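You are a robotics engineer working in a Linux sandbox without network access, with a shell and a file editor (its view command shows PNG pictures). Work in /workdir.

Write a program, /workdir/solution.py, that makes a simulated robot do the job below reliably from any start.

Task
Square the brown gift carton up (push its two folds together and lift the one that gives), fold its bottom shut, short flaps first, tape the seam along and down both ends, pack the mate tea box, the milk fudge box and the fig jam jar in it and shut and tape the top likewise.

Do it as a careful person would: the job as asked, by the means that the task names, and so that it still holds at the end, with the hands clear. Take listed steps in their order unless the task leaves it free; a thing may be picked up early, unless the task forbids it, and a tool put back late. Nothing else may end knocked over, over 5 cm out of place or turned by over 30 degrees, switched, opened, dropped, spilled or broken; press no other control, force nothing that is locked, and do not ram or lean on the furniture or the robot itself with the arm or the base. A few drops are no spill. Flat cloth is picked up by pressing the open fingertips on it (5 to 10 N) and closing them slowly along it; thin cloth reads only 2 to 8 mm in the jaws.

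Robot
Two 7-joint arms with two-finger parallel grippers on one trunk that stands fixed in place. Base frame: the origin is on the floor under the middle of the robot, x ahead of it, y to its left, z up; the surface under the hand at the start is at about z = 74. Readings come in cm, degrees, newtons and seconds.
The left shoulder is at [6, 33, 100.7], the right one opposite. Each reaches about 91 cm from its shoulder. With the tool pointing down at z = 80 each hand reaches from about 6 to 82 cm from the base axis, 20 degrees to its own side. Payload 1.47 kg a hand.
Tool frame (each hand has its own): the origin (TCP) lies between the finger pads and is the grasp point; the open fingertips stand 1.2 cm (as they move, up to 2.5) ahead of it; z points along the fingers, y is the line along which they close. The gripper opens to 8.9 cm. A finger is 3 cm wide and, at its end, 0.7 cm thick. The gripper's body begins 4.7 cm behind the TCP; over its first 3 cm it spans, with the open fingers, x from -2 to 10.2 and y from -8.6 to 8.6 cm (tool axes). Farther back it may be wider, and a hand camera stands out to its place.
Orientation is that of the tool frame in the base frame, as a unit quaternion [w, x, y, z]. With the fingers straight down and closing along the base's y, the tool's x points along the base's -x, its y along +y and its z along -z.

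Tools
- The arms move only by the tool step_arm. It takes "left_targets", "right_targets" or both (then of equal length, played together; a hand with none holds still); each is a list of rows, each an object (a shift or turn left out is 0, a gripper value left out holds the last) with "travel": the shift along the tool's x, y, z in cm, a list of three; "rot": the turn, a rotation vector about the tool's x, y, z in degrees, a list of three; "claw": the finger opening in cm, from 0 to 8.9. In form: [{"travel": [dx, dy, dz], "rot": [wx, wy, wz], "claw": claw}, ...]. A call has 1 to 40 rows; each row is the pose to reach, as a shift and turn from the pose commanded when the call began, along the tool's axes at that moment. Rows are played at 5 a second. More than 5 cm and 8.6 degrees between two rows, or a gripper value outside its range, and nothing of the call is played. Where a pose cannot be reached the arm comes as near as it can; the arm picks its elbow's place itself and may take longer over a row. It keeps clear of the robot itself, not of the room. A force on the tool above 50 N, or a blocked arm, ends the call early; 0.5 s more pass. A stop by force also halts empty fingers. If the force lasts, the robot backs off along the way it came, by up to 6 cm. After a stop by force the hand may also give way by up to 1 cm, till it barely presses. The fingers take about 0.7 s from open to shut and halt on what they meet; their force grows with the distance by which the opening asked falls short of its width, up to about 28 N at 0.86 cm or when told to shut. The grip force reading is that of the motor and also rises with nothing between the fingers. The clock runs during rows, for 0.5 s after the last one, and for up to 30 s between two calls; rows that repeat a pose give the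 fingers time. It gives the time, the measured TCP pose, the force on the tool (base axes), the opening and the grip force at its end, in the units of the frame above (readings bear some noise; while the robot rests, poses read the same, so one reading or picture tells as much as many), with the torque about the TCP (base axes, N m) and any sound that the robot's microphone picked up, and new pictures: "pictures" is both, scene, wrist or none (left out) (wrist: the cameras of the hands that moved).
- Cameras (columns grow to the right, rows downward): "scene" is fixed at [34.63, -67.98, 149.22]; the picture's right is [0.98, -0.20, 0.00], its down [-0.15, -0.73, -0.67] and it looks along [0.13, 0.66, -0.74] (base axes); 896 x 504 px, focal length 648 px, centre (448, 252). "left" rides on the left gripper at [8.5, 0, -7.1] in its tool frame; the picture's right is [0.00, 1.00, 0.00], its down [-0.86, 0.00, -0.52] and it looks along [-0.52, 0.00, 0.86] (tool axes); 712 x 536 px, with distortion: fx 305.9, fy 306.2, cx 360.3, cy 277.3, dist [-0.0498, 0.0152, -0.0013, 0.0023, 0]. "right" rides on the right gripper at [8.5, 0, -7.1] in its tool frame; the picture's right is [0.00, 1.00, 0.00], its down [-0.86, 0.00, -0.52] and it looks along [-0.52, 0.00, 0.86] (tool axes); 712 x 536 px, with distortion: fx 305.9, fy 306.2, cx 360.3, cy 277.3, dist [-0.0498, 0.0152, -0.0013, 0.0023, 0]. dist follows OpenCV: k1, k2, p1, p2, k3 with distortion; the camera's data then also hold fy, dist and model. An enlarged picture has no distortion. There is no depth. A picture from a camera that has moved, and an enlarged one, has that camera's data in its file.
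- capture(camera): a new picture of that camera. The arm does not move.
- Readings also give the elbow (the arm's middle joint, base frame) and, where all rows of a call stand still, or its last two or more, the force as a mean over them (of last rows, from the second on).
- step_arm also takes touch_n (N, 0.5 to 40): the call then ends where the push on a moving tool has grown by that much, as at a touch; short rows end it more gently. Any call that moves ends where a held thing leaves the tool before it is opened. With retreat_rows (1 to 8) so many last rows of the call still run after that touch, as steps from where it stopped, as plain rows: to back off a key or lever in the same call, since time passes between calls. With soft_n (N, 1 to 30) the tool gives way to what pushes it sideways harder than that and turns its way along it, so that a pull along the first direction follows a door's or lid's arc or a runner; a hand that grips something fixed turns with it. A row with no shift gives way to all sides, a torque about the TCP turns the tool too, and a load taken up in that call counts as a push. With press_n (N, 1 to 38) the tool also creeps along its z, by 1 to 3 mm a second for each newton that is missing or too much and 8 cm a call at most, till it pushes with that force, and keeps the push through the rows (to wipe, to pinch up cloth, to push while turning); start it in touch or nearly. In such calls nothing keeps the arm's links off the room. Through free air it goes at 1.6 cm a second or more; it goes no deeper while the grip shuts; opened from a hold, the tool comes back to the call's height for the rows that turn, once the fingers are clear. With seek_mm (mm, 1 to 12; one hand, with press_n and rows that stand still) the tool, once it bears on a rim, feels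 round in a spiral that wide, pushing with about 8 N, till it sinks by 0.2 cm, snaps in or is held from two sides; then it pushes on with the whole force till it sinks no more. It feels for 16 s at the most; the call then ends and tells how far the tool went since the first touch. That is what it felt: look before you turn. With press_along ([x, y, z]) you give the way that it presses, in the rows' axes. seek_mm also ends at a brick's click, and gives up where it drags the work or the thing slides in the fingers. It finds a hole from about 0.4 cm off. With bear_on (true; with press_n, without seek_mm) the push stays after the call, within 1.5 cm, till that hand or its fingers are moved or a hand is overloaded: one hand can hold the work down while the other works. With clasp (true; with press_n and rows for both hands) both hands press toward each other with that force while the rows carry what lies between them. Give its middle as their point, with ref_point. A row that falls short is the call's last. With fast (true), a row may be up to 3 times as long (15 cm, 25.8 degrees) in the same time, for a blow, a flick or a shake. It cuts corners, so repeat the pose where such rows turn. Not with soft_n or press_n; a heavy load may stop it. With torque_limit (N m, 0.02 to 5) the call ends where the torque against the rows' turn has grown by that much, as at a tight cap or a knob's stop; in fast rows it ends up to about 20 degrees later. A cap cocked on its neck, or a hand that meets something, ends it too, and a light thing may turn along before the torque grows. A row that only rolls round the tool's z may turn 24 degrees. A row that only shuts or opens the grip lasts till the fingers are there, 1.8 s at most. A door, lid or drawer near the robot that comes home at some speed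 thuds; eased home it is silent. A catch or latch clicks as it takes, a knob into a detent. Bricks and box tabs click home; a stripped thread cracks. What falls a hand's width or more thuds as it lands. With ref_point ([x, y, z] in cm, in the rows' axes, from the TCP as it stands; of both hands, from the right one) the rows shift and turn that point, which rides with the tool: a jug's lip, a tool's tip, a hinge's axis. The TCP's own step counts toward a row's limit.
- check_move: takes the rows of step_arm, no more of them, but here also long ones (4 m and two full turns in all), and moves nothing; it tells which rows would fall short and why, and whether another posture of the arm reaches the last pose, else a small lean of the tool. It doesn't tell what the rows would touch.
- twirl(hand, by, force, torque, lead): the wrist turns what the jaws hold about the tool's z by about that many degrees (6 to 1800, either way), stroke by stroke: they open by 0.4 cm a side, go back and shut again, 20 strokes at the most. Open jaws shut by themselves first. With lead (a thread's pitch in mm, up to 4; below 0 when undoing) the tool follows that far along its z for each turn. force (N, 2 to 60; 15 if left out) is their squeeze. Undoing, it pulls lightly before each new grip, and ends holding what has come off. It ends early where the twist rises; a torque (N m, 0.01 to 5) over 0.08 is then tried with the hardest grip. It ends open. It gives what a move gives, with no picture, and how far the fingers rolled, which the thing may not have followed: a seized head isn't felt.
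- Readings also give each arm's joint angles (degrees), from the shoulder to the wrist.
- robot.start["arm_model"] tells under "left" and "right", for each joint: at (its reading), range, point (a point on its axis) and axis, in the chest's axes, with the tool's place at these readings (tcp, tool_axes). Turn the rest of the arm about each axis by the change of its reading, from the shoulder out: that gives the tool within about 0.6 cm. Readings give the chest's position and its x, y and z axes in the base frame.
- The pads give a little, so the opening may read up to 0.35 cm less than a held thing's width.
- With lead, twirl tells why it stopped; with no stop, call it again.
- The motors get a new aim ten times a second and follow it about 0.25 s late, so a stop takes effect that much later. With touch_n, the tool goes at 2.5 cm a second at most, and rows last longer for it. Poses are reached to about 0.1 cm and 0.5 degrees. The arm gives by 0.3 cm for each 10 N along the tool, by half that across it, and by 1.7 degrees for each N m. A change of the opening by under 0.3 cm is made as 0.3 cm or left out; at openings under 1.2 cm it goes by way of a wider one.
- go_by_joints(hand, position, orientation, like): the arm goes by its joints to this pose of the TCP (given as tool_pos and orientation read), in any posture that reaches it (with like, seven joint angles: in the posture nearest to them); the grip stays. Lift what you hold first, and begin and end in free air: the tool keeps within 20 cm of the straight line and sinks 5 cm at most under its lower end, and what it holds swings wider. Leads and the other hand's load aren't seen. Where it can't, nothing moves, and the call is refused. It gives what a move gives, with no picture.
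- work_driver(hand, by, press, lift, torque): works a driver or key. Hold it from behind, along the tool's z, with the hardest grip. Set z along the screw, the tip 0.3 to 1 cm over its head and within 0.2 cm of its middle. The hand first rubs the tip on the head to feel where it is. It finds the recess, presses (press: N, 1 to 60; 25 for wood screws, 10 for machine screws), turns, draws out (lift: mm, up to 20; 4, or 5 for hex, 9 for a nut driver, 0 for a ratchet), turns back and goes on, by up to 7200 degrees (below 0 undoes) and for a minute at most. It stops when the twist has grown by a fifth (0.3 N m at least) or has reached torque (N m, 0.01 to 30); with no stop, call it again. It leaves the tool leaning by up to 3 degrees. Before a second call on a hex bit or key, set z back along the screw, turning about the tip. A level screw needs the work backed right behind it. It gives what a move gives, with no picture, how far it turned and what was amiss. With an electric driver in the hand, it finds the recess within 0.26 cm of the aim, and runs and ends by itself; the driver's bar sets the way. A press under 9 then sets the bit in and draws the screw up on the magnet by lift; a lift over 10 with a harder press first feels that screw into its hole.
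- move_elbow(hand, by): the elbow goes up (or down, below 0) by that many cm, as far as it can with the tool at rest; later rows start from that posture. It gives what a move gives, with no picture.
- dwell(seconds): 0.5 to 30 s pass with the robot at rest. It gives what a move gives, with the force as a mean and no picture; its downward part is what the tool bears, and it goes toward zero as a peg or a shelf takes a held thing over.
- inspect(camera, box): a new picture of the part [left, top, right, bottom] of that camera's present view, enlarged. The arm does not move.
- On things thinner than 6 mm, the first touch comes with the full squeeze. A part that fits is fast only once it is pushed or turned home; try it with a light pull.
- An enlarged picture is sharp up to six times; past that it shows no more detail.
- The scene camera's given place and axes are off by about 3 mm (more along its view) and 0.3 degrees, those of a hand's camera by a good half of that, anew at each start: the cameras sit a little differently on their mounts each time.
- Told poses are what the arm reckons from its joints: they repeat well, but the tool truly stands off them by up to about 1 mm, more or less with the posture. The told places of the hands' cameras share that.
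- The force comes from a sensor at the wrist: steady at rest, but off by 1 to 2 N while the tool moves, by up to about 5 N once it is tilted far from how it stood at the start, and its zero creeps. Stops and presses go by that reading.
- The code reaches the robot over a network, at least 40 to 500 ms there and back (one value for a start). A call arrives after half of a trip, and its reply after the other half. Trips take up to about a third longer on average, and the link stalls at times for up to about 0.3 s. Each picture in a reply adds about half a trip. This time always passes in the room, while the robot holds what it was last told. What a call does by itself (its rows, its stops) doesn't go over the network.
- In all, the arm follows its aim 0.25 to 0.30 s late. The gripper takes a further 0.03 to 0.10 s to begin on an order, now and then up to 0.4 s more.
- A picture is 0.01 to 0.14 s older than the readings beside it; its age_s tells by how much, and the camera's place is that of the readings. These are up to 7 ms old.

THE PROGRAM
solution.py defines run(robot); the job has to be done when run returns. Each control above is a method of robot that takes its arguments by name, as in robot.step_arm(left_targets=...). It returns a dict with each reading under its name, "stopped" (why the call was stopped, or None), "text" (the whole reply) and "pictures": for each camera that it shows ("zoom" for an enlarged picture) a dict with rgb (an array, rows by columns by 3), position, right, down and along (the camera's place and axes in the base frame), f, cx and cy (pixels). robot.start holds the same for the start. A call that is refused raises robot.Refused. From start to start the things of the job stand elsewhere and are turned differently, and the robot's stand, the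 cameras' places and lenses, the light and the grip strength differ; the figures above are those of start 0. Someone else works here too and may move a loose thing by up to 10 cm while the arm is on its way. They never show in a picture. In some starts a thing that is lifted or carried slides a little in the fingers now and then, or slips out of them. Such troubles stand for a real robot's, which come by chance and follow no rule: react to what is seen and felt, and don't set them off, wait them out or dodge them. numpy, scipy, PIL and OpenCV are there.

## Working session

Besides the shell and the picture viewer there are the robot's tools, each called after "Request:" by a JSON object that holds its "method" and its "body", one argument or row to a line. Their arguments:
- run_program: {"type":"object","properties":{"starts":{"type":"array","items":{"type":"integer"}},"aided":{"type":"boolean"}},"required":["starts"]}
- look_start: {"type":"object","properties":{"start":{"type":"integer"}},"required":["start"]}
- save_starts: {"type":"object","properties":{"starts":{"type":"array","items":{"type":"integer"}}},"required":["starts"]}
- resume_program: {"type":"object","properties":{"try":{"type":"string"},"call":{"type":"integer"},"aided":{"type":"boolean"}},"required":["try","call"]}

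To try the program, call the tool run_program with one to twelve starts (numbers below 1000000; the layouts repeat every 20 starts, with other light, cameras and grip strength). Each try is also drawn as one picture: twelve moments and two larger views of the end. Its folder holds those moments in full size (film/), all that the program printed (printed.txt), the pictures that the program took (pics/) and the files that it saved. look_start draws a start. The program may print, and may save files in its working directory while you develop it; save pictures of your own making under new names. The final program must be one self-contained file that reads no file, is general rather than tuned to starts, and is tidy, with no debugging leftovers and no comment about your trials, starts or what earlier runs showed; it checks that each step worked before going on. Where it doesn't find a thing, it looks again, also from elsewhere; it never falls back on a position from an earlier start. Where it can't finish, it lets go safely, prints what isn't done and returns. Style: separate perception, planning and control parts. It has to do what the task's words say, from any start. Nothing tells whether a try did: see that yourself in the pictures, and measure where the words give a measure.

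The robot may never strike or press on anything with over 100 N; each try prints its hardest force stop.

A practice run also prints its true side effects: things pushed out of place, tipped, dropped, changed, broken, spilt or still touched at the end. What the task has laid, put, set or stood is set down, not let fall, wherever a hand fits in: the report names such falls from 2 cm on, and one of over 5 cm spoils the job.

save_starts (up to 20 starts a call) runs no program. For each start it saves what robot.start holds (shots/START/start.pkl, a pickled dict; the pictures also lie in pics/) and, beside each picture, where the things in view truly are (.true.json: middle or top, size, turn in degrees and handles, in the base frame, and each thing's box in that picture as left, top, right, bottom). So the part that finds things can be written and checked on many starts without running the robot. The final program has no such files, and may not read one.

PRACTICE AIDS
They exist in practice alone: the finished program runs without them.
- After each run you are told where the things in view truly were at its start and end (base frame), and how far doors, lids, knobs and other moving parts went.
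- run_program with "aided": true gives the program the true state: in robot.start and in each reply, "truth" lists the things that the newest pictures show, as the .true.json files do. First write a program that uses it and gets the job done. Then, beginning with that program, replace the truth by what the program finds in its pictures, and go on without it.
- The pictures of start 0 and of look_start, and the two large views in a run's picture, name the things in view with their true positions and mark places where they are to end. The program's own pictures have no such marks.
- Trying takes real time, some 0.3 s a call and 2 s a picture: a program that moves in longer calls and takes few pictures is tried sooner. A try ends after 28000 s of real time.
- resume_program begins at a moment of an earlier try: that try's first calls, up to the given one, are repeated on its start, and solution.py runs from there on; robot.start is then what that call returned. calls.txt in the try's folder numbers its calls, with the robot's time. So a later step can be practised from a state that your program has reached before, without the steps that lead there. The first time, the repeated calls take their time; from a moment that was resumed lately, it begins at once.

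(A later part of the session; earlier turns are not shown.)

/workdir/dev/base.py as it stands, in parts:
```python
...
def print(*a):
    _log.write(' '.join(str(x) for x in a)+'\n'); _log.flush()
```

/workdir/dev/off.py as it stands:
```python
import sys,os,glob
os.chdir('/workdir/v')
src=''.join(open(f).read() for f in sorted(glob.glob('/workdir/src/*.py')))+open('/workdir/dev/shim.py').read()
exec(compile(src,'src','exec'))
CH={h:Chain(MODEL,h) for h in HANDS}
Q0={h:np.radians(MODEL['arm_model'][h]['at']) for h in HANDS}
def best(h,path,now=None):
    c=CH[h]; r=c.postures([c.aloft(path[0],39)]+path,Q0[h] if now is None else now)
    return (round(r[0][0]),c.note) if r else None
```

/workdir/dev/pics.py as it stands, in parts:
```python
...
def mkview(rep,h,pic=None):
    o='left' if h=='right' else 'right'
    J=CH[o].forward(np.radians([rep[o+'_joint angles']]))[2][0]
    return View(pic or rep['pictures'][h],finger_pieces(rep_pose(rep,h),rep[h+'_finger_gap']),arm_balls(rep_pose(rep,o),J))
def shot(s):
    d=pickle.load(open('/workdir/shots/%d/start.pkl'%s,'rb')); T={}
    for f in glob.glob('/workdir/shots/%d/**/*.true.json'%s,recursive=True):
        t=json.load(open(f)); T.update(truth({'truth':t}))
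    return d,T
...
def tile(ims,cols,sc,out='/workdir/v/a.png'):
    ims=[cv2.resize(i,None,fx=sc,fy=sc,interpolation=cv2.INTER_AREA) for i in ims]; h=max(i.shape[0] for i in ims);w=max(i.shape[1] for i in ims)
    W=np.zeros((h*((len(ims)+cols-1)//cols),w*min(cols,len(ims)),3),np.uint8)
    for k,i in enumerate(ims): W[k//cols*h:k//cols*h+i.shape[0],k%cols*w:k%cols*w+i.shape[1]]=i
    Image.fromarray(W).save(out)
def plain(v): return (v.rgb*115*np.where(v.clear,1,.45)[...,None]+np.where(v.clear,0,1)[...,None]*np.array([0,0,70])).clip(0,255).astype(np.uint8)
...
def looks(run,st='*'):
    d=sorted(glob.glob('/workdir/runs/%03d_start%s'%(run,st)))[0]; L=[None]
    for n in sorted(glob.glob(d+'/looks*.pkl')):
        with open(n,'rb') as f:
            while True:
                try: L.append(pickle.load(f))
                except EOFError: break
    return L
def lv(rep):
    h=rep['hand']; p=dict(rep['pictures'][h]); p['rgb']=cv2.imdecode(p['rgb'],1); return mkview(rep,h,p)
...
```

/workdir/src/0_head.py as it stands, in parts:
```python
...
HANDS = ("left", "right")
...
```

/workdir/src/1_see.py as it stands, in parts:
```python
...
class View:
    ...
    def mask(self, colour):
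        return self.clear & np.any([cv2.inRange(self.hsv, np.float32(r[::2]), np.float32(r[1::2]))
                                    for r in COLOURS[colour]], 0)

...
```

```bash
cd /workdir && for s in 19 1 10 14; do echo "--- $s"; cat runs/039_start$s/log.txt | cut -c1-230 | head -${N:-110}; done | head -330; ls -la runs/039_start*/
```

```text
--- 19
== square the carton up t0 call 0
   #2 carton (37.87 -7.43 118.1) 3.0 [0.75] err 0.17 -0.43 0.1 LW2
   site (46.00 -15.00 90.0) (19.5, 65.0, -42.5, 18.0)
   #4 close carton (37.73 -7.33 119.2)  [0.57] err 0.03 -0.33 1.2 RW2 BW178 LW2
   squeezed -0.93 18.7
   #6 carton (43.59 -18.24 118.7) 86.0 [0.55 0.55] err 0.19 -0.44 0.7 RW87 BW93 LW87
   #8 carton (43.72 -18.41 117.5) 89.0 [0.52 0.22] err 0.32 -0.61 -0.5 RW87 BW93 LW87
   #10 carton (43.59 -18.13 118.3) 86.0 [0.57 0.24] err 0.19 -0.33 0.3 RW87 BW93 LW87
== stand it bottom up t115 call 83
   #12 carton (43.55 -18.17 118.7) 86.0 [0.55 0.31] err 0.15 -0.37 0.7 RW87 BW93 LW87
   squeezed -0.45 10.6
   set down [array([0.18, 0.53, 0.02]), array([ 0.21, -0.66, -0.05])] [-0.5  1.6  1.4] [ 0.4 -2.1  0.7]
   #14 carton (46.55 -13.15 89.5) 81.0 [0.54 0.46] err 0.25 0.15 0.5 RW83 BW97 LW83
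   #16 carton (46.54 -13.22 89.5) 81.0 [0.52 0.42] err 0.24 0.08 0.5 RW83 BW97 LW83
   #18 carton (46.50 -13.18 89.5) 81.0 [0.54 0.47] err 0.20 0.12 0.5 RW83 BW97 LW83
TROUBLE the carton is not seen as it should be t188 call 145 L F[-0.2  0.1  0.4] g8.84 R F[ 0.2 -0.2  0.2] g8.84 RW83 BW97 LW83 lb-0 rb-0 bb0 lt-0 rt-0 bt0 | [46.3, -13.3, 74.2] y-91.0 t0
== stand it bottom up t188 call 145
   #20 carton (46.53 -13.18 89.4) 81.0 [0.53 0.47] err 0.23 0.12 0.4 RW83 BW97 LW83
   #22 carton (46.53 -13.21 89.5) 81.0 [0.52 0.41] err 0.23 0.09 0.5 RW83 BW97 LW83
   #24 carton (45.14 -16.53 179.8) [59. 47.] [0.54 0.56] err -1.16 -3.23 -89.2 RW83 BW97 LW83
== shut the bottom and tape one half t231 call 191
   #26 carton (41.75 -13.24 89.2) [112. -89.] [0.47] err -4.55 0.06 0.2 RW83 BW97 LW83
   #28 carton (41.77 -13.13 89.2) [132. -13.] [0.42] err -4.53 0.17 0.2 RW83 BW97 LW83
   #30 carton (45.13 -16.60 179.6) [ 63. 117.] [0.46] err -1.17 -3.30 -89.4 RW83 BW97 LW83
TROUBLE the carton is not seen as it should be t252 call 220 L F[-0.1  0.2  0.5] g8.84 R F[ 0.3 -0.3  0. ] g8.84 RW83 BW97 LW83 lb-0 rb-0 bb0 lt-0 rt-0 bt0 | [46.3, -13.3, 74.2] y-91.0 t0
== shut the bottom and tape one half t252 call 220
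   #32 carton (41.75 -13.26 89.2) [128. -89.] [0.46] err -4.55 0.04 0.2 RW83 BW97 LW83
   #34 carton (41.76 -13.09 89.2) [ 80. -12.] [0.42] err -4.54 0.21 0.2 RW83 BW97 LW83
   #36 carton (45.13 -16.56 179.5) [ 63. 106.] [0.47] err -1.17 -3.26 -89.5 RW83 BW97 LW83
TROUBLE the carton is not seen as it should be t284 call 259 L F[-0.2  0.6  0.5] g8.84 R F[ 0.3 -0.1 -0.3] g8.84 RW83 BW97 LW83 lb-0 rb-0 bb0 lt-0 rt-0 bt0 | [46.3, -13.3, 74.2] y-91.0 t0
== shut the bottom and tape one half t284 call 259
   #38 carton (41.77 -13.22 89.2) [109. -88.] [0.46] err -4.53 0.08 0.2 RW83 BW97 LW83
   #40 carton (41.76 -13.20 89.1) [132. -12.] [0.42] err -4.54 0.10 0.1 RW83 BW97 LW83
   #42 carton (45.11 -16.55 179.7) [ 63. 100.] [0.46] err -1.19 -3.25 -89.3 RW83 BW97 LW83
TROUBLE the carton is not seen as it should be t316 call 298 L F[-0.1  0.4  0.4] g8.84 R F[ 0.4  0.  -0.2] g8.84 RW83 BW97 LW83 lb-0 rb-0 bb0 lt-0 rt-0 bt0 | [46.3, -13.3, 74.2] y-91.0 t0
== shut the bottom and tape one half t316 call 298
   #44 carton (41.75 -13.18 89.3) [107. -89.] [0.46] err -4.55 0.12 0.3 RW83 BW97 LW83
   #46 carton (41.77 -13.12 89.1) [105. -12.] [0.42] err -4.53 0.18 0.1 RW83 BW97 LW83
   #48 carton (45.11 -16.58 179.5) [64. 93.] [0.47] err -1.19 -3.28 -89.5 RW83 BW97 LW83
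TROUBLE the carton is not seen as it should be t347 call 337 L F[0.4 0.4 0.5] g8.84 R F[ 0.   0.  -0.1] g8.84 RW83 BW97 LW83 lb-0 rb-0 bb0 lt-0 rt-0 bt0 | [46.3, -13.3, 74.2] y-91.0 t0
== shut the bottom and tape one half t347 call 337
   #50 carton (41.75 -13.21 89.3) [104. -88.] [0.47] err -4.55 0.09 0.3 RW83 BW97 LW83
   #52 carton (41.76 -13.14 89.2) [101. -12.] [0.42] err -4.54 0.16 0.2 RW83 BW97 LW83
   #54 carton (45.13 -16.52 179.7) [60. 47.] [0.57] err -1.17 -3.22 -89.3 RW83 BW97 LW83
   refused it found no way there; nothing moved
   check left left hand would fall short: row 1, 2, 3 (row 1: the arm would meet the robot's body; short by 0.9 cm and 0.0 degrees; another posture of the arm reaches the last pose)
   refused it found no way there; nothing moved
   refused it found no way there; nothing moved
   check left left hand would fall short: row 2, 3, 4 (row 2: the arm would meet the robot's body; short by 1.0 cm and 0.0 degrees; another posture of the arm reaches the last pose)
TROUBLE the left arm cannot reach what it has to t396 call 393 L F[0.2 0.1 0.5] g8.84 R F[ 0.2 -0.5 -0.4] g8.84 RW83 BW97 LW83 lb-0 rb-0 fb0 bb0 lt-0 rt-0 bt0 | [46.3, -13.3, 74.2] y-91.0 t0
--- 1
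== square the carton up t0 call 0
   #2 carton (54.64 -16.95 107.1) 5.0 [0.75] err 0.24 -0.15 -0.9 
   site (49.50 -21.00 90.0) (39.0, 82.0, -60.0, 7.0)
   #4 close carton (54.82 -16.92 108.8)  [0.52] err 0.42 -0.12 0.8 RW2 BW178 LW2
   squeezed -1.11 17.2
   #6 carton (58.37 -27.98 108.5) 87.0 [0.67 0.26] err 0.27 -0.18 0.5 RW87 BW93 LW87
== stand it bottom up t95 call 49
   #8 carton (58.38 -27.96 108.5) 87.0 [0.68 0.39] err 0.28 -0.16 0.5 RW87 BW93 LW87
   check right right hand would fall short: row 1, 2, 3, 4, 5, 6, 7 (row 1: the arm would meet the robot's body; short by 1.1 cm and 9.0 degrees; another posture of the arm reaches the last pose)
TROUBLE the right arm cannot reach what it has to t107 call 60 L F[0.4 0.9 0.4] g6.99 R F[ 0.  -0.3  0.3] g8.87 RW87 BW93 LW87 lb-0 rb-0 fb0 bb-0 lt-0 rt-0 ft0 bt-0 | [58.1, -27.8, 74.2] y-72.0 t0
== stand it bottom up t107 call 60
   #10 carton (58.37 -27.95 108.3) 87.0 [0.69 0.4 ] err 0.27 -0.15 0.3 RW87 BW93 LW87
   check right right hand would fall short: row 1, 2, 3, 4, 5, 6, 7 (row 1: the arm would meet the robot's body; short by 1.0 cm and 9.0 degrees; another posture of the arm reaches the last pose)
TROUBLE the right arm cannot reach what it has to t134 call 81 L F[0.2 1.  0.8] g6.99 R F[ 0.2 -0.2  0.3] g8.87 RW87 BW93 LW87 lb-0 rb-0 fb0 bb-0 lt-0 rt-0 ft0 bt-0 | [58.1, -27.8, 74.2] y-72.0 t0
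== stand it bottom up t134 call 81
   #12 carton (58.39 -27.99 108.8) 87.0 [0.66 0.4 ] err 0.29 -0.19 0.8 RW87 BW93 LW87
   check right right hand would fall short: row 1, 2, 3, 4, 5, 6, 7 (row 1: the arm would meet the robot's body; short by 1.1 cm and 9.0 degrees; another posture of the arm reaches the last pose)
TROUBLE the right arm cannot reach what it has to t161 call 102 L F[0.2 0.8 0.4] g6.99 R F[ 0.3 -0.2  0.3] g8.87 RW87 BW93 LW87 lb-0 rb-0 fb0 bb-0 lt-0 rt-0 ft0 bt-0 | [58.1, -27.8, 74.2] y-72.0 t0
== stand it bottom up t161 call 102
   #14 carton (58.41 -28.01 108.5) 87.0 [0.68 0.4 ] err 0.31 -0.21 0.5 RW87 BW93 LW87
   check right right hand would fall short: row 1, 2, 3, 4, 5, 6, 7 (row 1: the arm would meet the robot's body; short by 1.1 cm and 9.0 degrees; another posture of the arm reaches the last pose)
TROUBLE the right arm cannot reach what it has to t188 call 123 L F[-0.2  1.   0.8] g6.99 R F[ 0.1 -0.1  0.2] g8.87 RW87 BW93 LW87 lb-0 rb-0 fb0 bb-0 lt-0 rt-0 ft0 bt-0 | [58.1, -27.8, 74.2] y-72.0 t0
== stand it bottom up t188 call 123
   #16 carton (58.35 -27.95 108.4) 87.0 [0.67 0.39] err 0.25 -0.15 0.4 RW87 BW93 LW87
   check right right hand would fall short: row 1, 2, 3, 4, 5, 6, 7 (row 1: the arm would meet the robot's body; short by 1.1 cm and 10.0 degrees; another posture of the arm reaches the last pose)
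TROUBLE the right arm cannot reach what it has to t216 call 144 L F[0.1 1.  0.7] g6.99 R F[ 0.2 -0.2  0.2] g8.87 RW87 BW93 LW87 lb-0 rb-0 fb0 bb-0 lt-0 rt-0 ft0 bt-0 | [58.1, -27.8, 74.2] y-72.0 t0
--- 10
== square the carton up t0 call 0
   #2 carton (33.35 -11.88 87.5) 3.0 [0.76] err -0.05 -0.38 -0.5 
   site (40.50 -17.00 90.0) (19.0, 58.0, -47.0, 9.0)
   #4 close carton (33.44 -11.93 88.9)  [0.59] err 0.04 -0.43 0.9 RW2 BW178 LW2
   squeezed -0.74 17.2
   #6 carton (32.89 -23.67 87.5) 85.0 [0.69 0.29] err 
== stand it bottom up t91 call 48
   #8 carton (32.89 -23.67 87.4) 85.0 [0.69 0.42] err 
   squeezed -0.27 10.5
   set down [array([0.1 , 0.45, 0.02]), array([ 0.07, -0.39,  0.27])] [-0.1  1.3  0.7] [-0.1 -1.1 -0.8]
   #10 carton (40.60 -15.65 90.2) 84.0 [0.69 0.51] err 0.00 -0.15 0.2 RW84 BW96 LW84
   squeezed -0.20 7.7
   set down [array([0.19, 0.37, 0.16]), array([ 0.09, -0.49,  0.1 ])] [-0.2  1.7 -0.1] [-0.3 -1.3 -0.3]
   #12 carton (40.44 -17.31 89.4) [ 3. -1.] [0.42 0.71] err -0.16 -0.31 -0.6 
== shut the bottom and tape one half t196 call 115
   #14 carton (40.44 -17.31 89.4) [ 3. -2.] [0.72] err -0.16 -0.31 -0.6 
   #15 carton (40.73 -17.48 89.3)  [0.68] err -0.17 -0.28 -0.7 bt3
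   tape [ 0.   0.  -0.1  0.   0.   0.1 -0.   0.   0.  -0.   0.  -0.1  0.   0.   0. ]
   #16 tape gun (46.34 -52.19 10.4)  [0.85] err 
   #17 close tape gun (46.29 -52.02 10.6)  [0.85] err 0.12 -0.01 0.6
   seat [-0.   0.1  0.7] 0.87
   found [-0.17 -9.82  1.54] [-0.1  0.1  0.2]
   found [ -0.01 -13.5   -5.2 ] [ 0.  -0.9 -0.1]
   pushes [7.0, 7.0, 5.7, 5.7, 8.2, 8.1, 8.7, 9.0, 10.8, 9.4, 7.6, 9.6, 9.2] 2.2 [-0.8  2.  10.2]
   seat [0.1 0.1 1.5] 0.85
   seat [0.1 0.1 1.4] 0.85
   seat [0.1 0.1 1.6] 0.85
   laid back [ 0.03 -0.26  0.04] 2.2
   #23 carton (40.76 -17.46 89.5)  [0.68] err -0.14 -0.26 -0.5 bt3
   tape [ 1.9  1.9  1.9  1.2  1.2  1.1  1.   0.9  1.   1.   1.1 -0.   0.   0.   0. ]
== turn the carton round for the bottom's other half t405 call 215
   #25 carton (40.61 -17.72 89.9)  [0.63] err -0.09 -0.52 -0.1 
   squeezed -0.21 9.4
   set down [array([-0.3 ,  0.  , -0.12]), array([ 0.35, -0.29,  0.07])] [-1.4  0.7 -0.4] [ 1.2 -0.6 -1.1]
   squeezed -0.48 10.7
   set down [array([-0.37,  0.18, -0.06]), array([ 0.48, -0.59,  0.3 ])] [-1.4  0.9 -0.4] [ 1.5 -0.6 -0.3]
   squeezed -0.38 11.1
   set down [array([0.04, 0.36, 0.02]), array([ 0.16, -0.68,  0.18])] [-0.4  1.8  0.1] [-0.2 -1.6 -0.2]
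   #27 carton (40.76 -17.42 90.4)  [0.63] err -0.04 -0.07 -0.6 
== tape the bottom's other half t506 call 279
   #29 carton (40.74 -17.43 90.5)  [0.63] err -0.06 -0.08 -0.5 
   #30 carton (40.88 -17.19 90.1)  [0.7] err -0.02 0.16 -0.9 ft2
   tape [-0.  -0.  -0.  -0.  -0.  -0.  -0.   0.9  0.9  1.1  1.3  1.3  0.   0.   0. ]
   #31 tape gun (46.68 -52.56 10.3)  [0.85] err 
   #32 close tape gun (46.63 -52.41 10.6)  [0.85] err 0.06 -0.00 0.6
   seat [-0.   0.3  0.9] 0.86
   found [-0.02 -9.6   1.36] [0.2 0.1 1.2]
   found [  0.09 -13.54  -5.36] [-0.1 -0.8 -0.1]
   pushes [6.9, 6.6, 6.0, 6.1, 9.1, 8.5, 8.0, 8.2, 10.7, 9.1, 9.4, 9.6, 7.8] 2.2 [-0.5  1.5 11.1]
   seat [-0.   0.1  1.4] 0.85
   seat [0.1 0.1 1.5] 0.85
   seat [0.1 0.1 1.4] 0.85
   laid back [-0.1  -0.2  -0.02] 2.2
   #38 carton (40.91 -17.21 90.2)  [0.7] err 0.01 0.24 -0.8 ft2
   tape [2.  2.  1.9 1.3 1.2 1.1 1.  0.9 0.9 1.1 1.4 1.3 0.  0.  0. ]
== lay it on its side t624 call 343
   #40 carton (40.78 -17.46 90.6)  [0.62 0.44] err -0.03 -0.11 -0.4 
   squeezed -0.23 7.9
   set down [array([0.13, 0.42, 0.01]), array([ 0.22, -0.57,  0.07])] [-0.3  1.  -0.2] [ 0.  -0.7 -0.2]
   #42 carton (40.78 -17.54 90.6)  [0.51 0.63] err -0.02 -0.24 0.6 
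== set it upright t686 call 383
   #44 carton (40.78 -17.53 90.6)  [0.63 0.51] err -0.02 -0.23 0.6 
   squeezed -0.35 8.9
   set down [array([0.31, 0.52, 0.05]), array([ 0.17, -0.69,  0.05])] [-0.2  1.1 -0.4] [-0.4 -0.9 -1. ]
   #46 carton (40.50 -17.34 89.3)  [0.41 0.64] err -0.10 -0.09 0.3 
== pack the tea box t744 call 419
   #48 carton (40.55 -17.31 89.4) [0. 1.] [0.65] err -0.05 -0.06 0.4 
   #49 tea box (36.96 12.91 146.4)  [0.61] err -0.04 -0.29 0.4
   #50 close tea box (36.97 13.46 145.2)  [0.71] err -0.03 0.26 -0.8
TROUBLE the fingers came down on the tea box t765 call 437 L F[-0.1  0.4  0.2] g7.56 R F[-0.2  0.2 -0.6] g8.87 RW89 BW91 LW89 lb90 rb90 fb90 bb90 lt-0 rt-0 ft1 bt1 | [31.9, -17.1, 79.2] y89.0 t90
== pack the tea box t777 call 439
   #52 carton (40.51 -17.35 89.1) [5. 1.] [0.66] err -0.09 -0.10 0.1 
   #53 tea box (39.55 8.38 145.2)  [0.6] err -0.05 -0.22 -1.8
   #54 close tea box (39.57 8.77 146.0)  [0.72] err -0.03 0.17 -1.0
   put 0.79
== pack the fudge box t844 call 476
   #58 carton (40.53 -17.35 89.1) [5. 1.] [0.66] err -0.07 -0.09 0.1 
   #59 fudge box (50.62 14.54 85.2)  [0.85] err 0.02 -0.16 0.2
   #60 close fudge box (50.23 14.62 84.7)  [0.88] err -0.37 -0.08 -0.3
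   put 0.78
== pack the jam jar t916 call 514
   #64 carton (40.51 -17.35 89.0) [5. 1.] [0.66] err -0.09 -0.10 0.0 
   #65 jam jar (25.09 9.03 2.1)  [0.77] err -0.01 -0.17 -80.9
   #66 close jam jar (25.14 9.46 16.3)  [0.78] err 0.04 0.26 -66.7
   put 0.73
== shut the top and tape one half t991 call 554
   #70 carton (40.54 -17.33 89.1) [3. 1.] [0.67] err -0.06 -0.08 0.1 
   #71 carton (40.58 -17.15 89.3)  [0.74] err -0.12 0.20 0.3 
   tape [ 0.9  0.1 -0.   0.   0.  -0.  -0.  -0.1 -0.  -0.1 -0.   0.   0.   0.   0. ]
   #72 tape gun (46.62 -52.79 10.5)  [0.86] err 
   #73 close tape gun (46.57 -52.67 10.8)  [0.85] err 0.10 -0.06 0.8
   seat [0.  0.1 0.4] 0.87
   found [ 0.06 -9.67  1.01] [0.1 0.2 1.2]
   found [ -0.29 -13.49  -5.27] [ 0.2 -0.9  0. ]
   pushes [6.6, 6.9, 5.9, 5.9, 9.7, 9.0, 8.8, 9.2, 10.1, 8.5, 10.1, 8.9, 8.2] 2.2 [-2.7  2.8 10.2]
   seat [0.2 0.1 1. ] 0.85
   seat [0.1 0.  0.9] 0.85
   seat [0.1 0.1 1.3] 0.84
   laid back [ 0.01 -0.16  0.13] 2.2
   #79 carton (40.61 -17.16 89.1)  [0.74] err -0.09 0.19 0.1 
   tape [1.7 1.7 1.7 1.4 1.4 1.3 1.2 1.1 1.1 1.1 1.2 0.1 0.  0.  0. ]
== turn the carton round for the top's other half t1216 call 659
   #81 carton (40.59 -17.40 89.0)  [0.73] err -0.11 -0.05 0.0 
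   squeezed -0.35 10.5
   set down [array([-0.46,  0.15,  0.37]), array([ 0.32, -0.47,  0.65])] [-2.1  0.1 -1. ] [ 0.8  0.  -0.7]
   short left [48.55 -5.5  88.8 ] [40.43  0.25 88.64] [[-24.1, 86.3, 107.0, 116.0, 99.2, -71.5, -175.7], [-27.9, -9.9, 6.9, 143.7, 35.4, 63.2, -131.4]] []
TROUBLE a hand fell short of its pose t1261 call 690 L F[-0.7 -0.4 -0.8] g6.97 R F[ 0.   0.4 -0.6] g7.01 RW89 BW91 LW89 lt90 rt90 ft90 bt90 | [35.5, -24.1, 79.2] y144.0 t90
== turn the carton round for the top's other half t1277 call 694
   short left [ 40.39   1.27 113.  ] [ 40.1    1.26 107.32] [[-11.2, 78.6, 129.4, 96.0, 105.5, -94.8, -175.1]] []
TROUBLE a hand fell short of its pose t1278 call 698 L F[-0.5 -0.1 -1.1] g7.01 R F[ 0.1  0.3 -0.9] g7.01 RW89 BW91 LW89 lt90 rt90 ft90 bt90 | [35.5, -24.1, 79.2] y144.0 t90
--- 14
== square the carton up t0 call 0
   #2 carton (47.79 -5.61 95.3) 4.0 [0.79] err -0.01 -0.41 -0.7 LW2
   site (46.00 -15.00 90.0) (29.5, 70.0, -42.5, 13.0)
   #4 close carton (48.08 -5.50 96.6)  [0.57] err 0.28 -0.30 0.6 RW2 BW178 LW2
   squeezed -0.98 18.1
   #6 carton (49.11 -17.34 95.0) 86.0 [0.66 0.34] err 0.11 -0.34 -0.0 RW86 BW94 LW86
== stand it bottom up t97 call 49
   #8 carton (49.11 -17.34 94.9) 87.0 [0.66 0.42] err 0.11 -0.34 -0.1 RW86 BW94 LW86
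   squeezed -0.37 8.3
   set down [array([0.2 , 0.48, 0.04]), array([ 0.06, -0.52,  0.1 ])] [-1.4  1.4  0.8] [ 0.  -2.3 -1.5]
   #10 carton (46.07 -13.97 89.9) 85.0 [0.69 0.49] err 0.07 -0.27 -0.1 RW85 BW95 LW85
   squeezed -0.29 9.4
   set down [array([0.23, 0.55, 0.23]), array([ 0.05, -0.5 ,  0.23])] [-2.2  1.8  1.2] [-0.1 -4.3 -1.4]
   #12 carton (46.06 -15.30 89.8) [ 1. -2.] [0.44 0.71] err -0.04 -0.30 -0.2 
== shut the bottom and tape one half t206 call 117
   #14 carton (46.08 -15.28 89.8) [ 1. -2.] [0.71] err -0.02 -0.28 -0.2 
   #15 carton (46.34 -15.88 89.2)  [0.76] err -0.06 -0.48 -0.8 RW88 BW92 LW88 bt2
   tape [ 0.   0.  -0.1 -0.   0.   0.  -0.   0.   0.1 -0.  -0.  -0.  -0.1  0.   0. ]
   #16 tape gun (56.48 -47.23 10.5)  [0.85] err 
   #17 close tape gun (56.27 -47.00 10.9)  [0.83] err 0.10 0.01 0.9
   seat [0.1 0.1 4. ] 0.87
   found [-0.11 -9.75  1.42] [-0.2  0.3  0.9]
   found [ -0.14 -13.26  -5.29] [ 0.  -0.1  0.1]
   pushes [6.7, 6.7, 5.6, 5.8, 8.6, 8.2, 8.1, 9.2, 9.3, 9.9, 9.3, 9.1, 8.2] 2.19 [-1.3  1.  10.8]
   seat [0.2 0.  3.7] 0.87
   seat [0.2 0.1 4. ] 0.88
   seat [0.2 0.1 4.2] 0.87
   laid back [-0.27 -0.2  -0.1 ] 2.19
   #23 carton (46.34 -15.87 89.1)  [0.77] err -0.16 -0.47 -0.9 RW88 BW92 LW88 bt2
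   tape [ 1.9  2.   2.   1.3  1.2  1.1  0.9  0.8  0.8  0.8  0.9  0.1 -0.1  0.   0. ]
== turn the carton round for the bottom's other half t422 call 217
   #25 carton (46.38 -15.97 89.7)  [0.71] err -0.02 -0.57 -0.3 RW88 BW92 LW88
   squeezed -0.43 9.8
   set down [array([-0.39,  0.06, -0.02]), array([ 0.51, -0.57,  0.25])] [-1.3  0.6  0.9] [ 1.2 -2.6 -1.4]
   squeezed -0.59 10.7
   set down [array([-0.33,  0.2 , -0.03]), array([ 0.56, -0.74,  0.4 ])] [-1.2  0.4  0.1] [ 1.2 -2.9 -1. ]
   squeezed -0.53 10.6
   set down [array([ 0.01,  0.53, -0.07]), array([ 0.29, -0.76,  0.32])] [-0.3  1.1  0.5] [ 0.3 -2.7 -1.1]
   #27 carton (46.41 -15.29 90.4)  [0.72] err 0.21 0.06 -0.6 RW88 BW92 LW88
== tape the bottom's other half t526 call 284
   #29 carton (46.42 -15.28 90.4)  [0.72] err 0.22 0.07 -0.6 RW88 BW92 LW88
   #30 carton (46.36 -15.26 89.9)  [0.79] err -0.04 0.20 -1.1 RW88 BW92 LW88
   tape [-0.   0.  -0.   0.   0.   0.1  0.   0.8  0.8  0.9  1.2  1.6  0.   0.   0. ]
   #31 tape gun (56.30 -47.35 11.2)  [0.85] err 
   #32 close tape gun (56.14 -47.16 11.5)  [0.84] err 0.10 -0.01 0.5
   seat [0.1 0.2 0.8] 0.87
   found [ 0.01 -9.72  1.22] [0.1 0.2 0.5]
   found [  0.09 -13.37  -5.31] [-0.3 -0.9 -0.2]
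   pushes [5.7, 6.4, 5.7, 5.7, 8.7, 8.1, 8.0, 9.7, 9.5, 9.0, 10.1, 10.1, 8.2] 2.19 [-0.5  0.7 10.5]
   seat [0.1 0.1 0.8] 0.86
   seat [ 0.2 -0.   1.1] 0.87
   seat [0.1 0.  1.2] 0.87
   laid back [-0.14 -0.19  0.01] 2.19
   #38 carton (46.40 -15.26 90.0)  [0.78] err -0.00 0.19 -1.0 RW88 BW92 LW88
   tape [2.  2.  2.1 1.3 1.2 1.  0.9 0.7 0.8 0.9 1.2 1.6 0.  0.  0. ]
== lay it on its side t649 call 348
   #40 carton (46.45 -15.29 90.7)  [0.71 0.52] err 0.25 0.06 -0.3 RW88 BW92 LW88
   squeezed -0.19 7.9
   set down [array([ 0.08,  0.44, -0.05]), array([ 0.1 , -0.51, -0.05])] [-2.4 -0.3  0.2] [-0.1 -4.2 -1.4]
   #42 carton (46.11 -15.43 90.5)  [0.5  0.69] err 0.01 -0.13 0.5 RW88 BW92 LW88
== set it upright t710 call 388
   #44 carton (46.12 -15.46 90.6)  [0.68 0.51] err 0.02 -0.16 0.6 RW88 BW92 LW88
   squeezed -0.20 8.2
   set down [array([0.23, 0.42, 0.16]), array([ 0.12, -0.56,  0.29])] [-2.2 -0.3 -0.1] [ 0.4 -4.  -2.4]
   #46 carton (46.12 -15.32 89.4)  [0.5  0.72] err 0.12 0.14 0.4 RW88 LW88
== pack the tea box t768 call 423
   #48 carton (46.07 -15.30 89.4) [ 2. -0.] [0.73] err 0.07 0.15 0.4 RW88 LW88
   #49 tea box (52.44 25.98 -5.7)  [0.83] err 0.04 -0.32 0.3
   #50 close tea box (52.40 26.27 -5.6)  [0.76] err 0.00 -0.03 0.4
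   put 0.81
== pack the fudge box t831 call 455
   #54 carton (46.06 -15.37 89.4) [ 2. -0.] [0.74] err 0.07 0.08 0.4 RW88 LW88
   #55 fudge box (72.53 14.20 128.4)  [0.79] err 0.53 -0.10 0.4
   #56 close fudge box (71.97 14.16 128.0)  [0.87] err -0.03 -0.14 -0.0
   put 0.65
== pack the jam jar t912 call 494
   #60 carton (46.09 -15.36 89.4) [1. 0.] [0.74] err 0.09 0.09 0.4 RW88 LW88
   #61 jam jar (41.74 14.02 -4.1)  [0.77] err -0.06 -0.18 -46.1
   #62 close jam jar (41.68 14.27 -4.8)  [0.66] err -0.12 0.07 -46.8
   put 0.77
== shut the top and tape one half t988 call 534
   #66 carton (46.06 -15.40 89.2) [ 2. -0.] [0.75] err 0.06 0.06 0.2 RW88 LW88
   #67 carton (45.96 -15.36 89.1)  [0.73] err -0.14 0.09 0.1 RW88 BW92 LW88
   tape [ 1.3  0.1  0.   0.1  0.1  0.   0.   0.  -0.  -0.  -0.1 -0.   0.   0.   0. ]
   #68 tape gun (56.14 -47.56 11.8)  [0.85] err 
   #69 close tape gun (55.93 -47.33 12.2)  [0.84] err 0.09 0.02 1.2
   seat [0.4 0.1 0.5] 0.87
   found [-0.1  -9.79  1.1 ] [ 0.2 -0.1  0.5]
   found [ -0.16 -13.3   -5.22] [-0.2 -0.8  0. ]
   pushes [6.4, 6.3, 5.6, 6.2, 7.7, 8.6, 8.8, 9.0, 8.1, 9.8, 9.8, 10.1, 8.5] 2.19 [-3.   0.4 10.9]
   seat [0.5 0.  0.8] 0.87
TROUBLE a move was stopped: stopped in row 15 (right hand): the held thing left the tool; the commanded pose is now the measured one t1190 call 629 L F[-3.1  0.7 11.2] g0.00 R F[ 0.6 -0.1 -0.2] g6.53 RW88 BW92 LW88 lb90 rb90 fb90 
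== shut the top and tape one half t1190 call 629
   #73 carton (45.98 -15.29 89.0)  [0.73] err -0.12 0.16 0.0 RW88 BW92 LW88
   tape [1.6 1.7 1.7 1.5 1.4 1.2 1.1 1.  0.9 0.9 1.  0.  0.  0.  0. ]
== turn the carton round for the top's other half t1204 call 637
   #75 carton (46.08 -15.42 89.4)  [0.76] err -0.02 0.03 0.4 RW88 LW88
   squeezed -0.43 9.7
   set down [array([-0.43,  0.23,  0.28]), array([ 0.38, -0.54,  0.56])] [-1.8 -1.5 -0.8] [ 1.1 -3.  -1.3]
   squeezed -0.63 9.9
   set down [array([-0.54,  0.19, -0.06]), array([ 0.64, -0.6 ,  0.42])] [-1.4  0.1 -0.4] [ 1.2 -2.6 -1.6]
   squeezed -0.48 11.8
   set down [array([0.13, 0.54, 0.15]), array([ 0.01, -0.69,  0.23])] [-1.9  0.8 -1.2] [-0.1 -3.2 -2. ]
   #77 carton (46.25 -15.25 88.8)  [0.77] err 0.05 -0.40 -0.2 RW88 LW88
== tape the top's other half t1315 call 704
   #79 carton (46.26 -15.28 88.8)  [0.78] err 0.05 -0.43 -0.2 RW88 LW88
   #80 carton (46.15 -15.17 88.4)  [0.73] err -0.05 -0.32 -0.6 RW88 BW92 LW88
   tape [ 0.8  0.  -0.   0.1  0.  -0.   0.1  0.9  0.9  1.   1.3  1.7  0.   0.   0. ]
   #81 tape gun (47.00 -62.59 60.3)  [0.26] err 2.72 -9.15 -31.7
   #82 tape gun (46.74 -62.74 277.4)  [0.24] err 2.46 -9.30 5.4
runs/039_start1/:
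total 11476
drwxr-xr-x  2 agent agent    4096 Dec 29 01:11 .
drwxr-xr-x 51 agent agent    4096 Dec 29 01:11 ..
-rw-r--r--  1 agent agent    3171 Jan  1  1970 calls.txt
-rw-r--r--  1 agent agent 1686745 Jan  1  1970 film.png
-rw-r--r--  1 agent agent    2919 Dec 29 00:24 log.txt
-rw-r--r--  1 agent agent 9960436 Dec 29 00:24 looks.pkl
-rw-r--r--  1 agent agent     704 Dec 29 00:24 printed.txt
-rw-r--r--  1 agent agent   78458 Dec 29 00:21 solution.py

runs/039_start10/:
total 1720
drwxr-xr-x  2 agent agent    4096 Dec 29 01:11 .
drwxr-xr-x 51 agent agent    4096 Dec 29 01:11 ..
-rw-r--r--  1 agent agent   15391 Jan  1  1970 calls.txt
-rw-r--r--  1 agent agent 1639131 Jan  1  1970 film.png
-rw-r--r--  1 agent agent    7750 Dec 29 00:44 log.txt
-rw-r--r--  1 agent agent     589 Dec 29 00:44 printed.txt
-rw-r--r--  1 agent agent   78458 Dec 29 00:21 solution.py

runs/039_start14/:
total 1736
drwxr-xr-x  2 agent agent    4096 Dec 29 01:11 .
drwxr-xr-x 51 agent agent    4096 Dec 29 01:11 ..
-rw-r--r--  1 agent agent   18115 Jan  1  1970 calls.txt
-rw-r--r--  1 agent agent 1648069 Jan  1  1970 film.png
-rw-r--r--  1 agent agent    9400 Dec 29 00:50 log.txt
-rw-r--r--  1 agent agent     518 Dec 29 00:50 printed.txt
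-rw-r--r--  1 agent agent   78458 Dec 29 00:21 solution.py

runs/039_start19/:
total 29820
drwxr-xr-x  2 agent agent     4096 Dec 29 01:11 .
drwxr-xr-x 51 agent agent     4096 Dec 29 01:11 ..
-rw-r--r--  1 agent agent     8403 Jan  1  1970 calls.txt
-rw-r--r--  1 agent agent  1608629 Jan  1  1970 film.png
-rw-r--r--  1 agent agent     4525 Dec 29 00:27 log.txt
-rw-r--r--  1 agent agent 28810454 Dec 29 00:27 looks.pkl
-rw-r--r--  1 agent agent      815 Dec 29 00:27 printed.txt
-rw-r--r--  1 agent agent    78458 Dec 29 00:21 solution.py
```

```bash
cd /workdir && cat > /tmp/a.py <<'E'
exec(open('/workdir/dev/pics.py').read())
L=looks(39,19)
ims=[]
for k in (13,14):
    v=lv(L[k]); ims.append(plain(v))
    s=(np.clip(v.hsv[...,1]/0.5,0,1)*255).astype(np.uint8); ims.append(cv2.applyColorMap(s,cv2.COLORMAP_JET)[...,::-1].copy())
tile(ims,2,1)
for s in range(20):
    d,T=shot(s)
    o=[]
    for h in HANDS:
        v=mkview(d,h); m=v.mask('card'); m=cv2.erode(m.astype(np.uint8),np.ones((7,7),np.uint8))>0
        o.append(np.percentile(v.hsv[m],[10,50,90],axis=0).T[:2].ravel().round(2) if m.sum()>100 else None)
    print(s,*o)
E
python3 /tmp/a.py
```

```text
0 [30.82 32.13 34.19  0.39  0.43  0.45] [32.44 34.31 35.72  0.36  0.38  0.41]
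1 [30.48 31.86 33.45  0.37  0.42  0.44] [31.39 32.9  34.22  0.37  0.39  0.41]
2 [31.64 32.98 34.33  0.34  0.4   0.42] [32.16 34.04 35.65  0.36  0.39  0.42]
3 [30.74 31.82 33.25  0.39  0.42  0.44] [30.56 32.1  33.42  0.38  0.41  0.44]
4 [29.08 30.27 31.65  0.42  0.44  0.46] [29.48 30.96 32.37  0.38  0.4   0.43]
5 [31.92 33.11 34.45  0.37  0.41  0.43] [32.32 34.82 36.25  0.36  0.38  0.41]
6 [30.01 31.13 33.71  0.37  0.42  0.46] [29.91 31.21 32.39  0.39  0.41  0.48]
7 [29.01 30.07 34.66  0.35  0.46  0.48] [29.96 31.26 32.38  0.4   0.42  0.46]
8 [29.74 30.38 38.4   0.35  0.44  0.47] [29.92 30.97 31.96  0.39  0.41  0.44]
9 [30.75 32.02 33.42  0.36  0.41  0.43] [29.7  32.42 33.64  0.36  0.39  0.47]
10 [31.5  33.28 34.52  0.37  0.41  0.44] [30.91 33.23 35.05  0.34  0.37  0.41]
11 [31.   33.21 34.19  0.35  0.41  0.43] [32.41 34.46 36.32  0.36  0.38  0.41]
12 [32.53 34.01 35.12  0.36  0.39  0.41] [32.25 35.96 37.77  0.35  0.38  0.45]
13 [29.99 31.38 32.75  0.43  0.45  0.47] [30.46 32.07 33.95  0.4   0.42  0.45]
14 [29.93 30.8  32.46  0.4   0.43  0.44] [30.48 31.5  32.52  0.38  0.4   0.42]
15 [31.35 33.14 34.6   0.39  0.41  0.43] [31.8  34.23 35.75  0.37  0.39  0.44]
16 [30.69 31.81 33.12  0.38  0.41  0.43] [30.4  31.79 33.23  0.38  0.41  0.44]
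17 [31.96 33.8  35.28  0.38  0.4   0.41] [31.29 35.36 37.09  0.34  0.37  0.49]
18 [30.32 31.   32.54  0.39  0.42  0.44] [30.28 31.55 32.76  0.36  0.39  0.42]
19 [33.08 34.48 35.25  0.34  0.36  0.38] [32.15 34.3  35.23  0.33  0.36  0.4 ]
```

View /workdir/v/a.png

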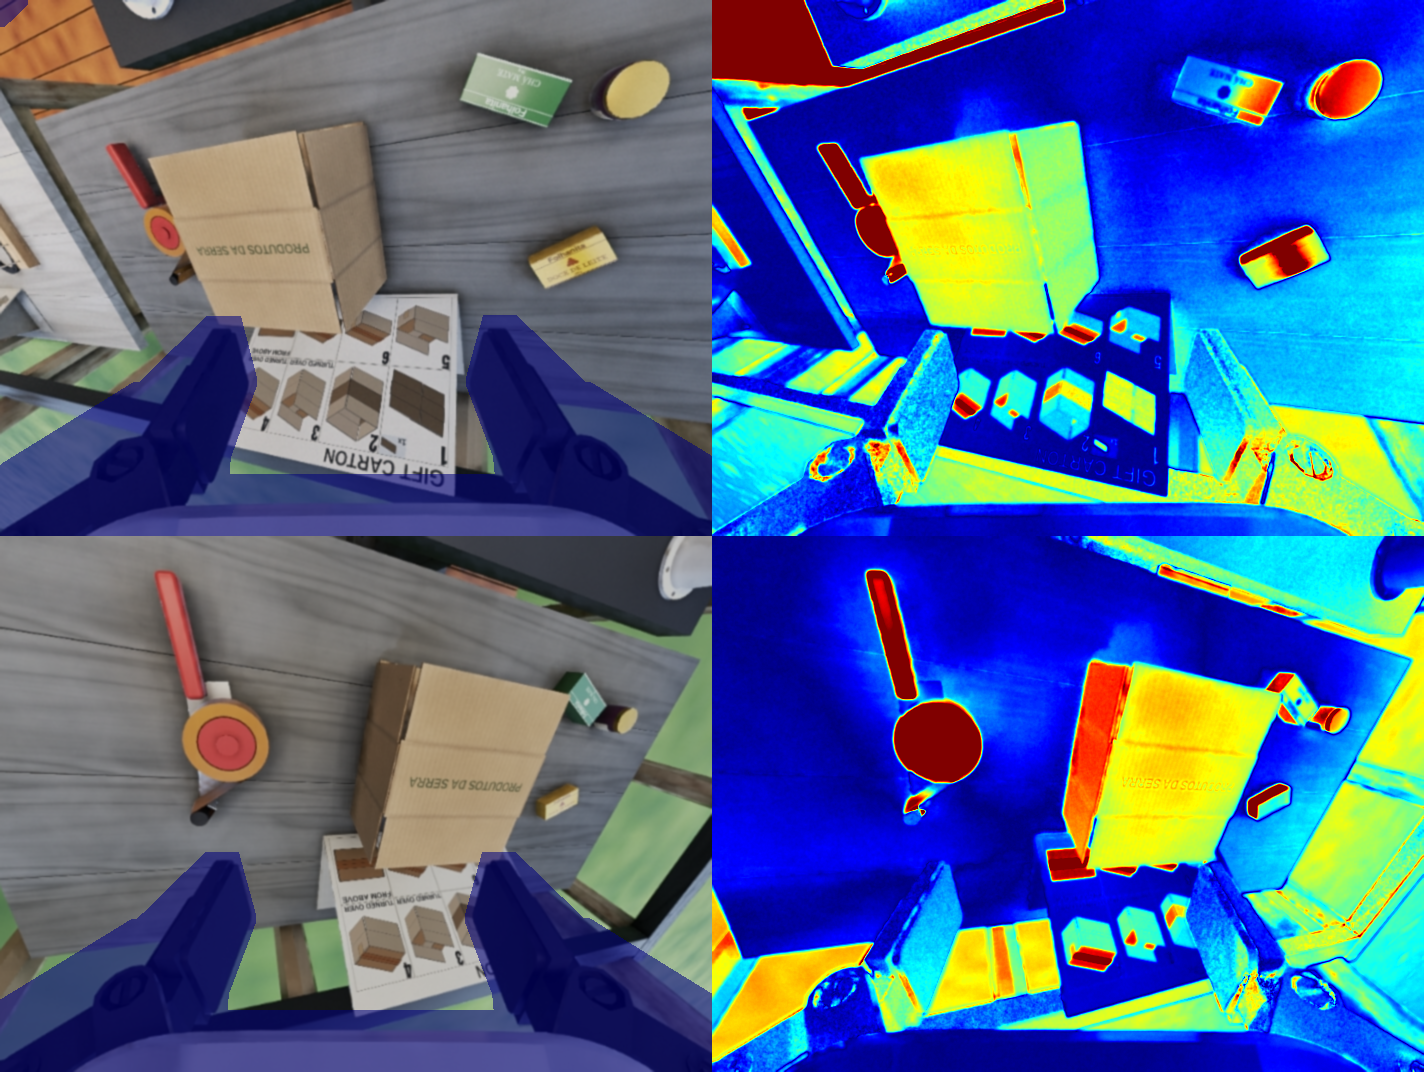

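```bash
cd /workdir && ls -la runs/03[4-9]*/looks* ; grep -h "carton (" runs/035*/log.txt runs/036*/log.txt | cut -c1-120; for r in runs/037* runs/038*; do echo $r; grep -h "carton (" $r/log.txt | cut -c1-100 | head -5; done
```

```text
-rw-r--r-- 1 agent agent   535697 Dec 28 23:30 runs/034_start3/looks.pkl
-rw-r--r-- 1 agent agent 17061754 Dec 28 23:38 runs/035_start3/looks.pkl
-rw-r--r-- 1 agent agent 20941535 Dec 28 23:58 runs/036_start3/looks.pkl
-rw-r--r-- 1 agent agent 14738045 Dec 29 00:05 runs/037_start1/looks.pkl
-rw-r--r-- 1 agent agent 11056780 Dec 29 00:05 runs/037_start2/looks.pkl
-rw-r--r-- 1 agent agent  9965709 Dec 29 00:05 runs/037_start3/looks.pkl
-rw-r--r-- 1 agent agent 14578630 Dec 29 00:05 runs/037_start4/looks.pkl
-rw-r--r-- 1 agent agent 31923836 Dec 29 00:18 runs/038_start10/looks.pkl
-rw-r--r-- 1 agent agent 28115883 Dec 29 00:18 runs/038_start14/looks.pkl
-rw-r--r-- 1 agent agent 24738560 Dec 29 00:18 runs/038_start19/looks.pkl
-rw-r--r-- 1 agent agent 27061929 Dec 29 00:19 runs/038_start2/looks.pkl
-rw-r--r-- 1 agent agent 15705369 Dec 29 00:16 runs/038_start3/looks.pkl
-rw-r--r-- 1 agent agent 30210024 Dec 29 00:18 runs/038_start7/looks.pkl
-rw-r--r-- 1 agent agent  9960436 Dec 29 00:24 runs/039_start1/looks.pkl
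-rw-r--r-- 1 agent agent 28810454 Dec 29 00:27 runs/039_start19/looks.pkl
   #2 carton (40.82 -15.12 98.4) 4.0 [0.78] err -0.18 -0.42 -0.6 RW2 BW178
   #4 close carton (41.06 -14.88 99.6)  [0.46] err 0.06 -0.18 0.6 RW2 BW178 LW2
   #6 carton (42.81 -26.75 98.3) 84.0 [0.67 0.32] err -0.19 -0.25 0.3 RW85 BW95 LW85
   #8 carton (42.81 -26.74 98.3) 84.0 [0.67 0.41] err -0.19 -0.24 0.3 RW85 BW95 LW85
   #10 carton (46.14 -19.30 89.8) 82.0 [0.66 0.52] err -0.16 -0.20 -0.2 RW83 BW97 LW83
   #12 carton (45.76 -21.38 89.5) [ 4. -4.] [0.42 0.62] err -0.23 -0.23 0.5 
   #14 carton (45.79 -21.38 89.5) [ 3. -4.] [0.62] err -0.21 -0.23 0.5 
   #15 carton (45.85 -21.84 88.3)  [0.71] err -0.55 -0.54 -1.7 bt2
   #19 carton (45.83 -21.85 88.4)  [0.7] err -0.57 -0.55 -1.6 
   #23 carton (45.85 -21.81 88.5)  [0.71] err -0.55 -0.51 -1.5 
   #27 carton (45.83 -21.90 88.5)  [0.7] err -0.57 -0.50 -1.5 
   #31 carton (45.81 -21.87 88.5)  [0.71] err -0.59 -0.47 -1.5 
   #2 carton (40.82 -15.13 98.4) 4.0 [0.78] err -0.18 -0.43 -0.6 RW2 BW178
   #4 close carton (41.32 -14.83 97.7)  [0.46] err 0.32 -0.13 -1.3 RW2 BW178 LW2
   #6 carton (42.85 -26.88 99.0) 85.0 [0.67 0.31] err -0.15 -0.18 0.0 RW86 BW94 LW86
   #8 carton (42.86 -26.90 99.0) 85.0 [0.67 0.42] err -0.14 -0.20 -0.0 RW86 BW94 LW86
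   #10 carton (46.16 -19.55 89.9) 82.0 [0.65 0.52] err -0.14 -0.15 -0.1 RW84 BW96 LW84
   #12 carton (45.86 -21.30 89.3) [ 2. -2.] [0.42 0.63] err -0.24 -0.30 -0.7 
   #14 carton (45.88 -21.33 89.4) [ 2. -2.] [0.63] err -0.22 -0.33 -0.6 
   #15 carton (45.85 -21.89 88.7)  [0.71] err -0.65 -0.59 -1.3 RW88 BW92 LW88 bt2
   #20 carton (45.85 -21.91 88.7)  [0.7] err -0.55 -0.61 -1.3 RW88 BW92 LW88 bt2
   #21 carton (45.86 -21.91 88.8)  [0.7] err -0.54 -0.61 -1.2 RW88 BW92 LW88 bt2
   #26 carton (45.88 -21.86 88.8)  [0.72] err -0.52 -0.56 -1.2 RW88 BW92 LW88
   #27 carton (45.86 -21.87 88.8)  [0.71] err -0.54 -0.57 -1.2 RW88 BW92 LW88
   #32 carton (45.83 -21.89 88.7)  [0.72] err -0.57 -0.59 -1.3 RW88 BW92 LW88
   #33 carton (45.83 -21.89 88.6)  [0.72] err -0.57 -0.59 -1.4 RW88 BW92 LW88
   #38 carton (45.88 -21.86 88.6)  [0.71] err -0.62 -0.66 -1.4 RW88 BW92 LW88
runs/037_start1
runs/037_start2
runs/037_start3
runs/037_start4
runs/038_start10
   #2 carton (33.34 -11.90 87.5) 3.0 [0.76] err -0.06 -0.40 -0.5 
runs/038_start14
   #2 carton (47.79 -5.61 95.3) 4.0 [0.79] err -0.01 -0.41 -0.7 LW2
runs/038_start19
   #2 carton (37.88 -7.44 118.0) 3.0 [0.75] err 0.18 -0.44 0.0 LW2
runs/038_start2
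   #2 carton (38.28 -11.02 101.9) 3.0 [0.63] err 0.18 -0.12 -0.1 RW2
runs/038_start3
   #2 carton (40.82 -15.11 98.5) 4.0 [0.79] err -0.18 -0.41 -0.5 RW2 BW178
runs/038_start7
   #2 carton (56.67 -12.87 93.9) 3.0 [0.72] err -0.33 -0.27 -0.1 
```

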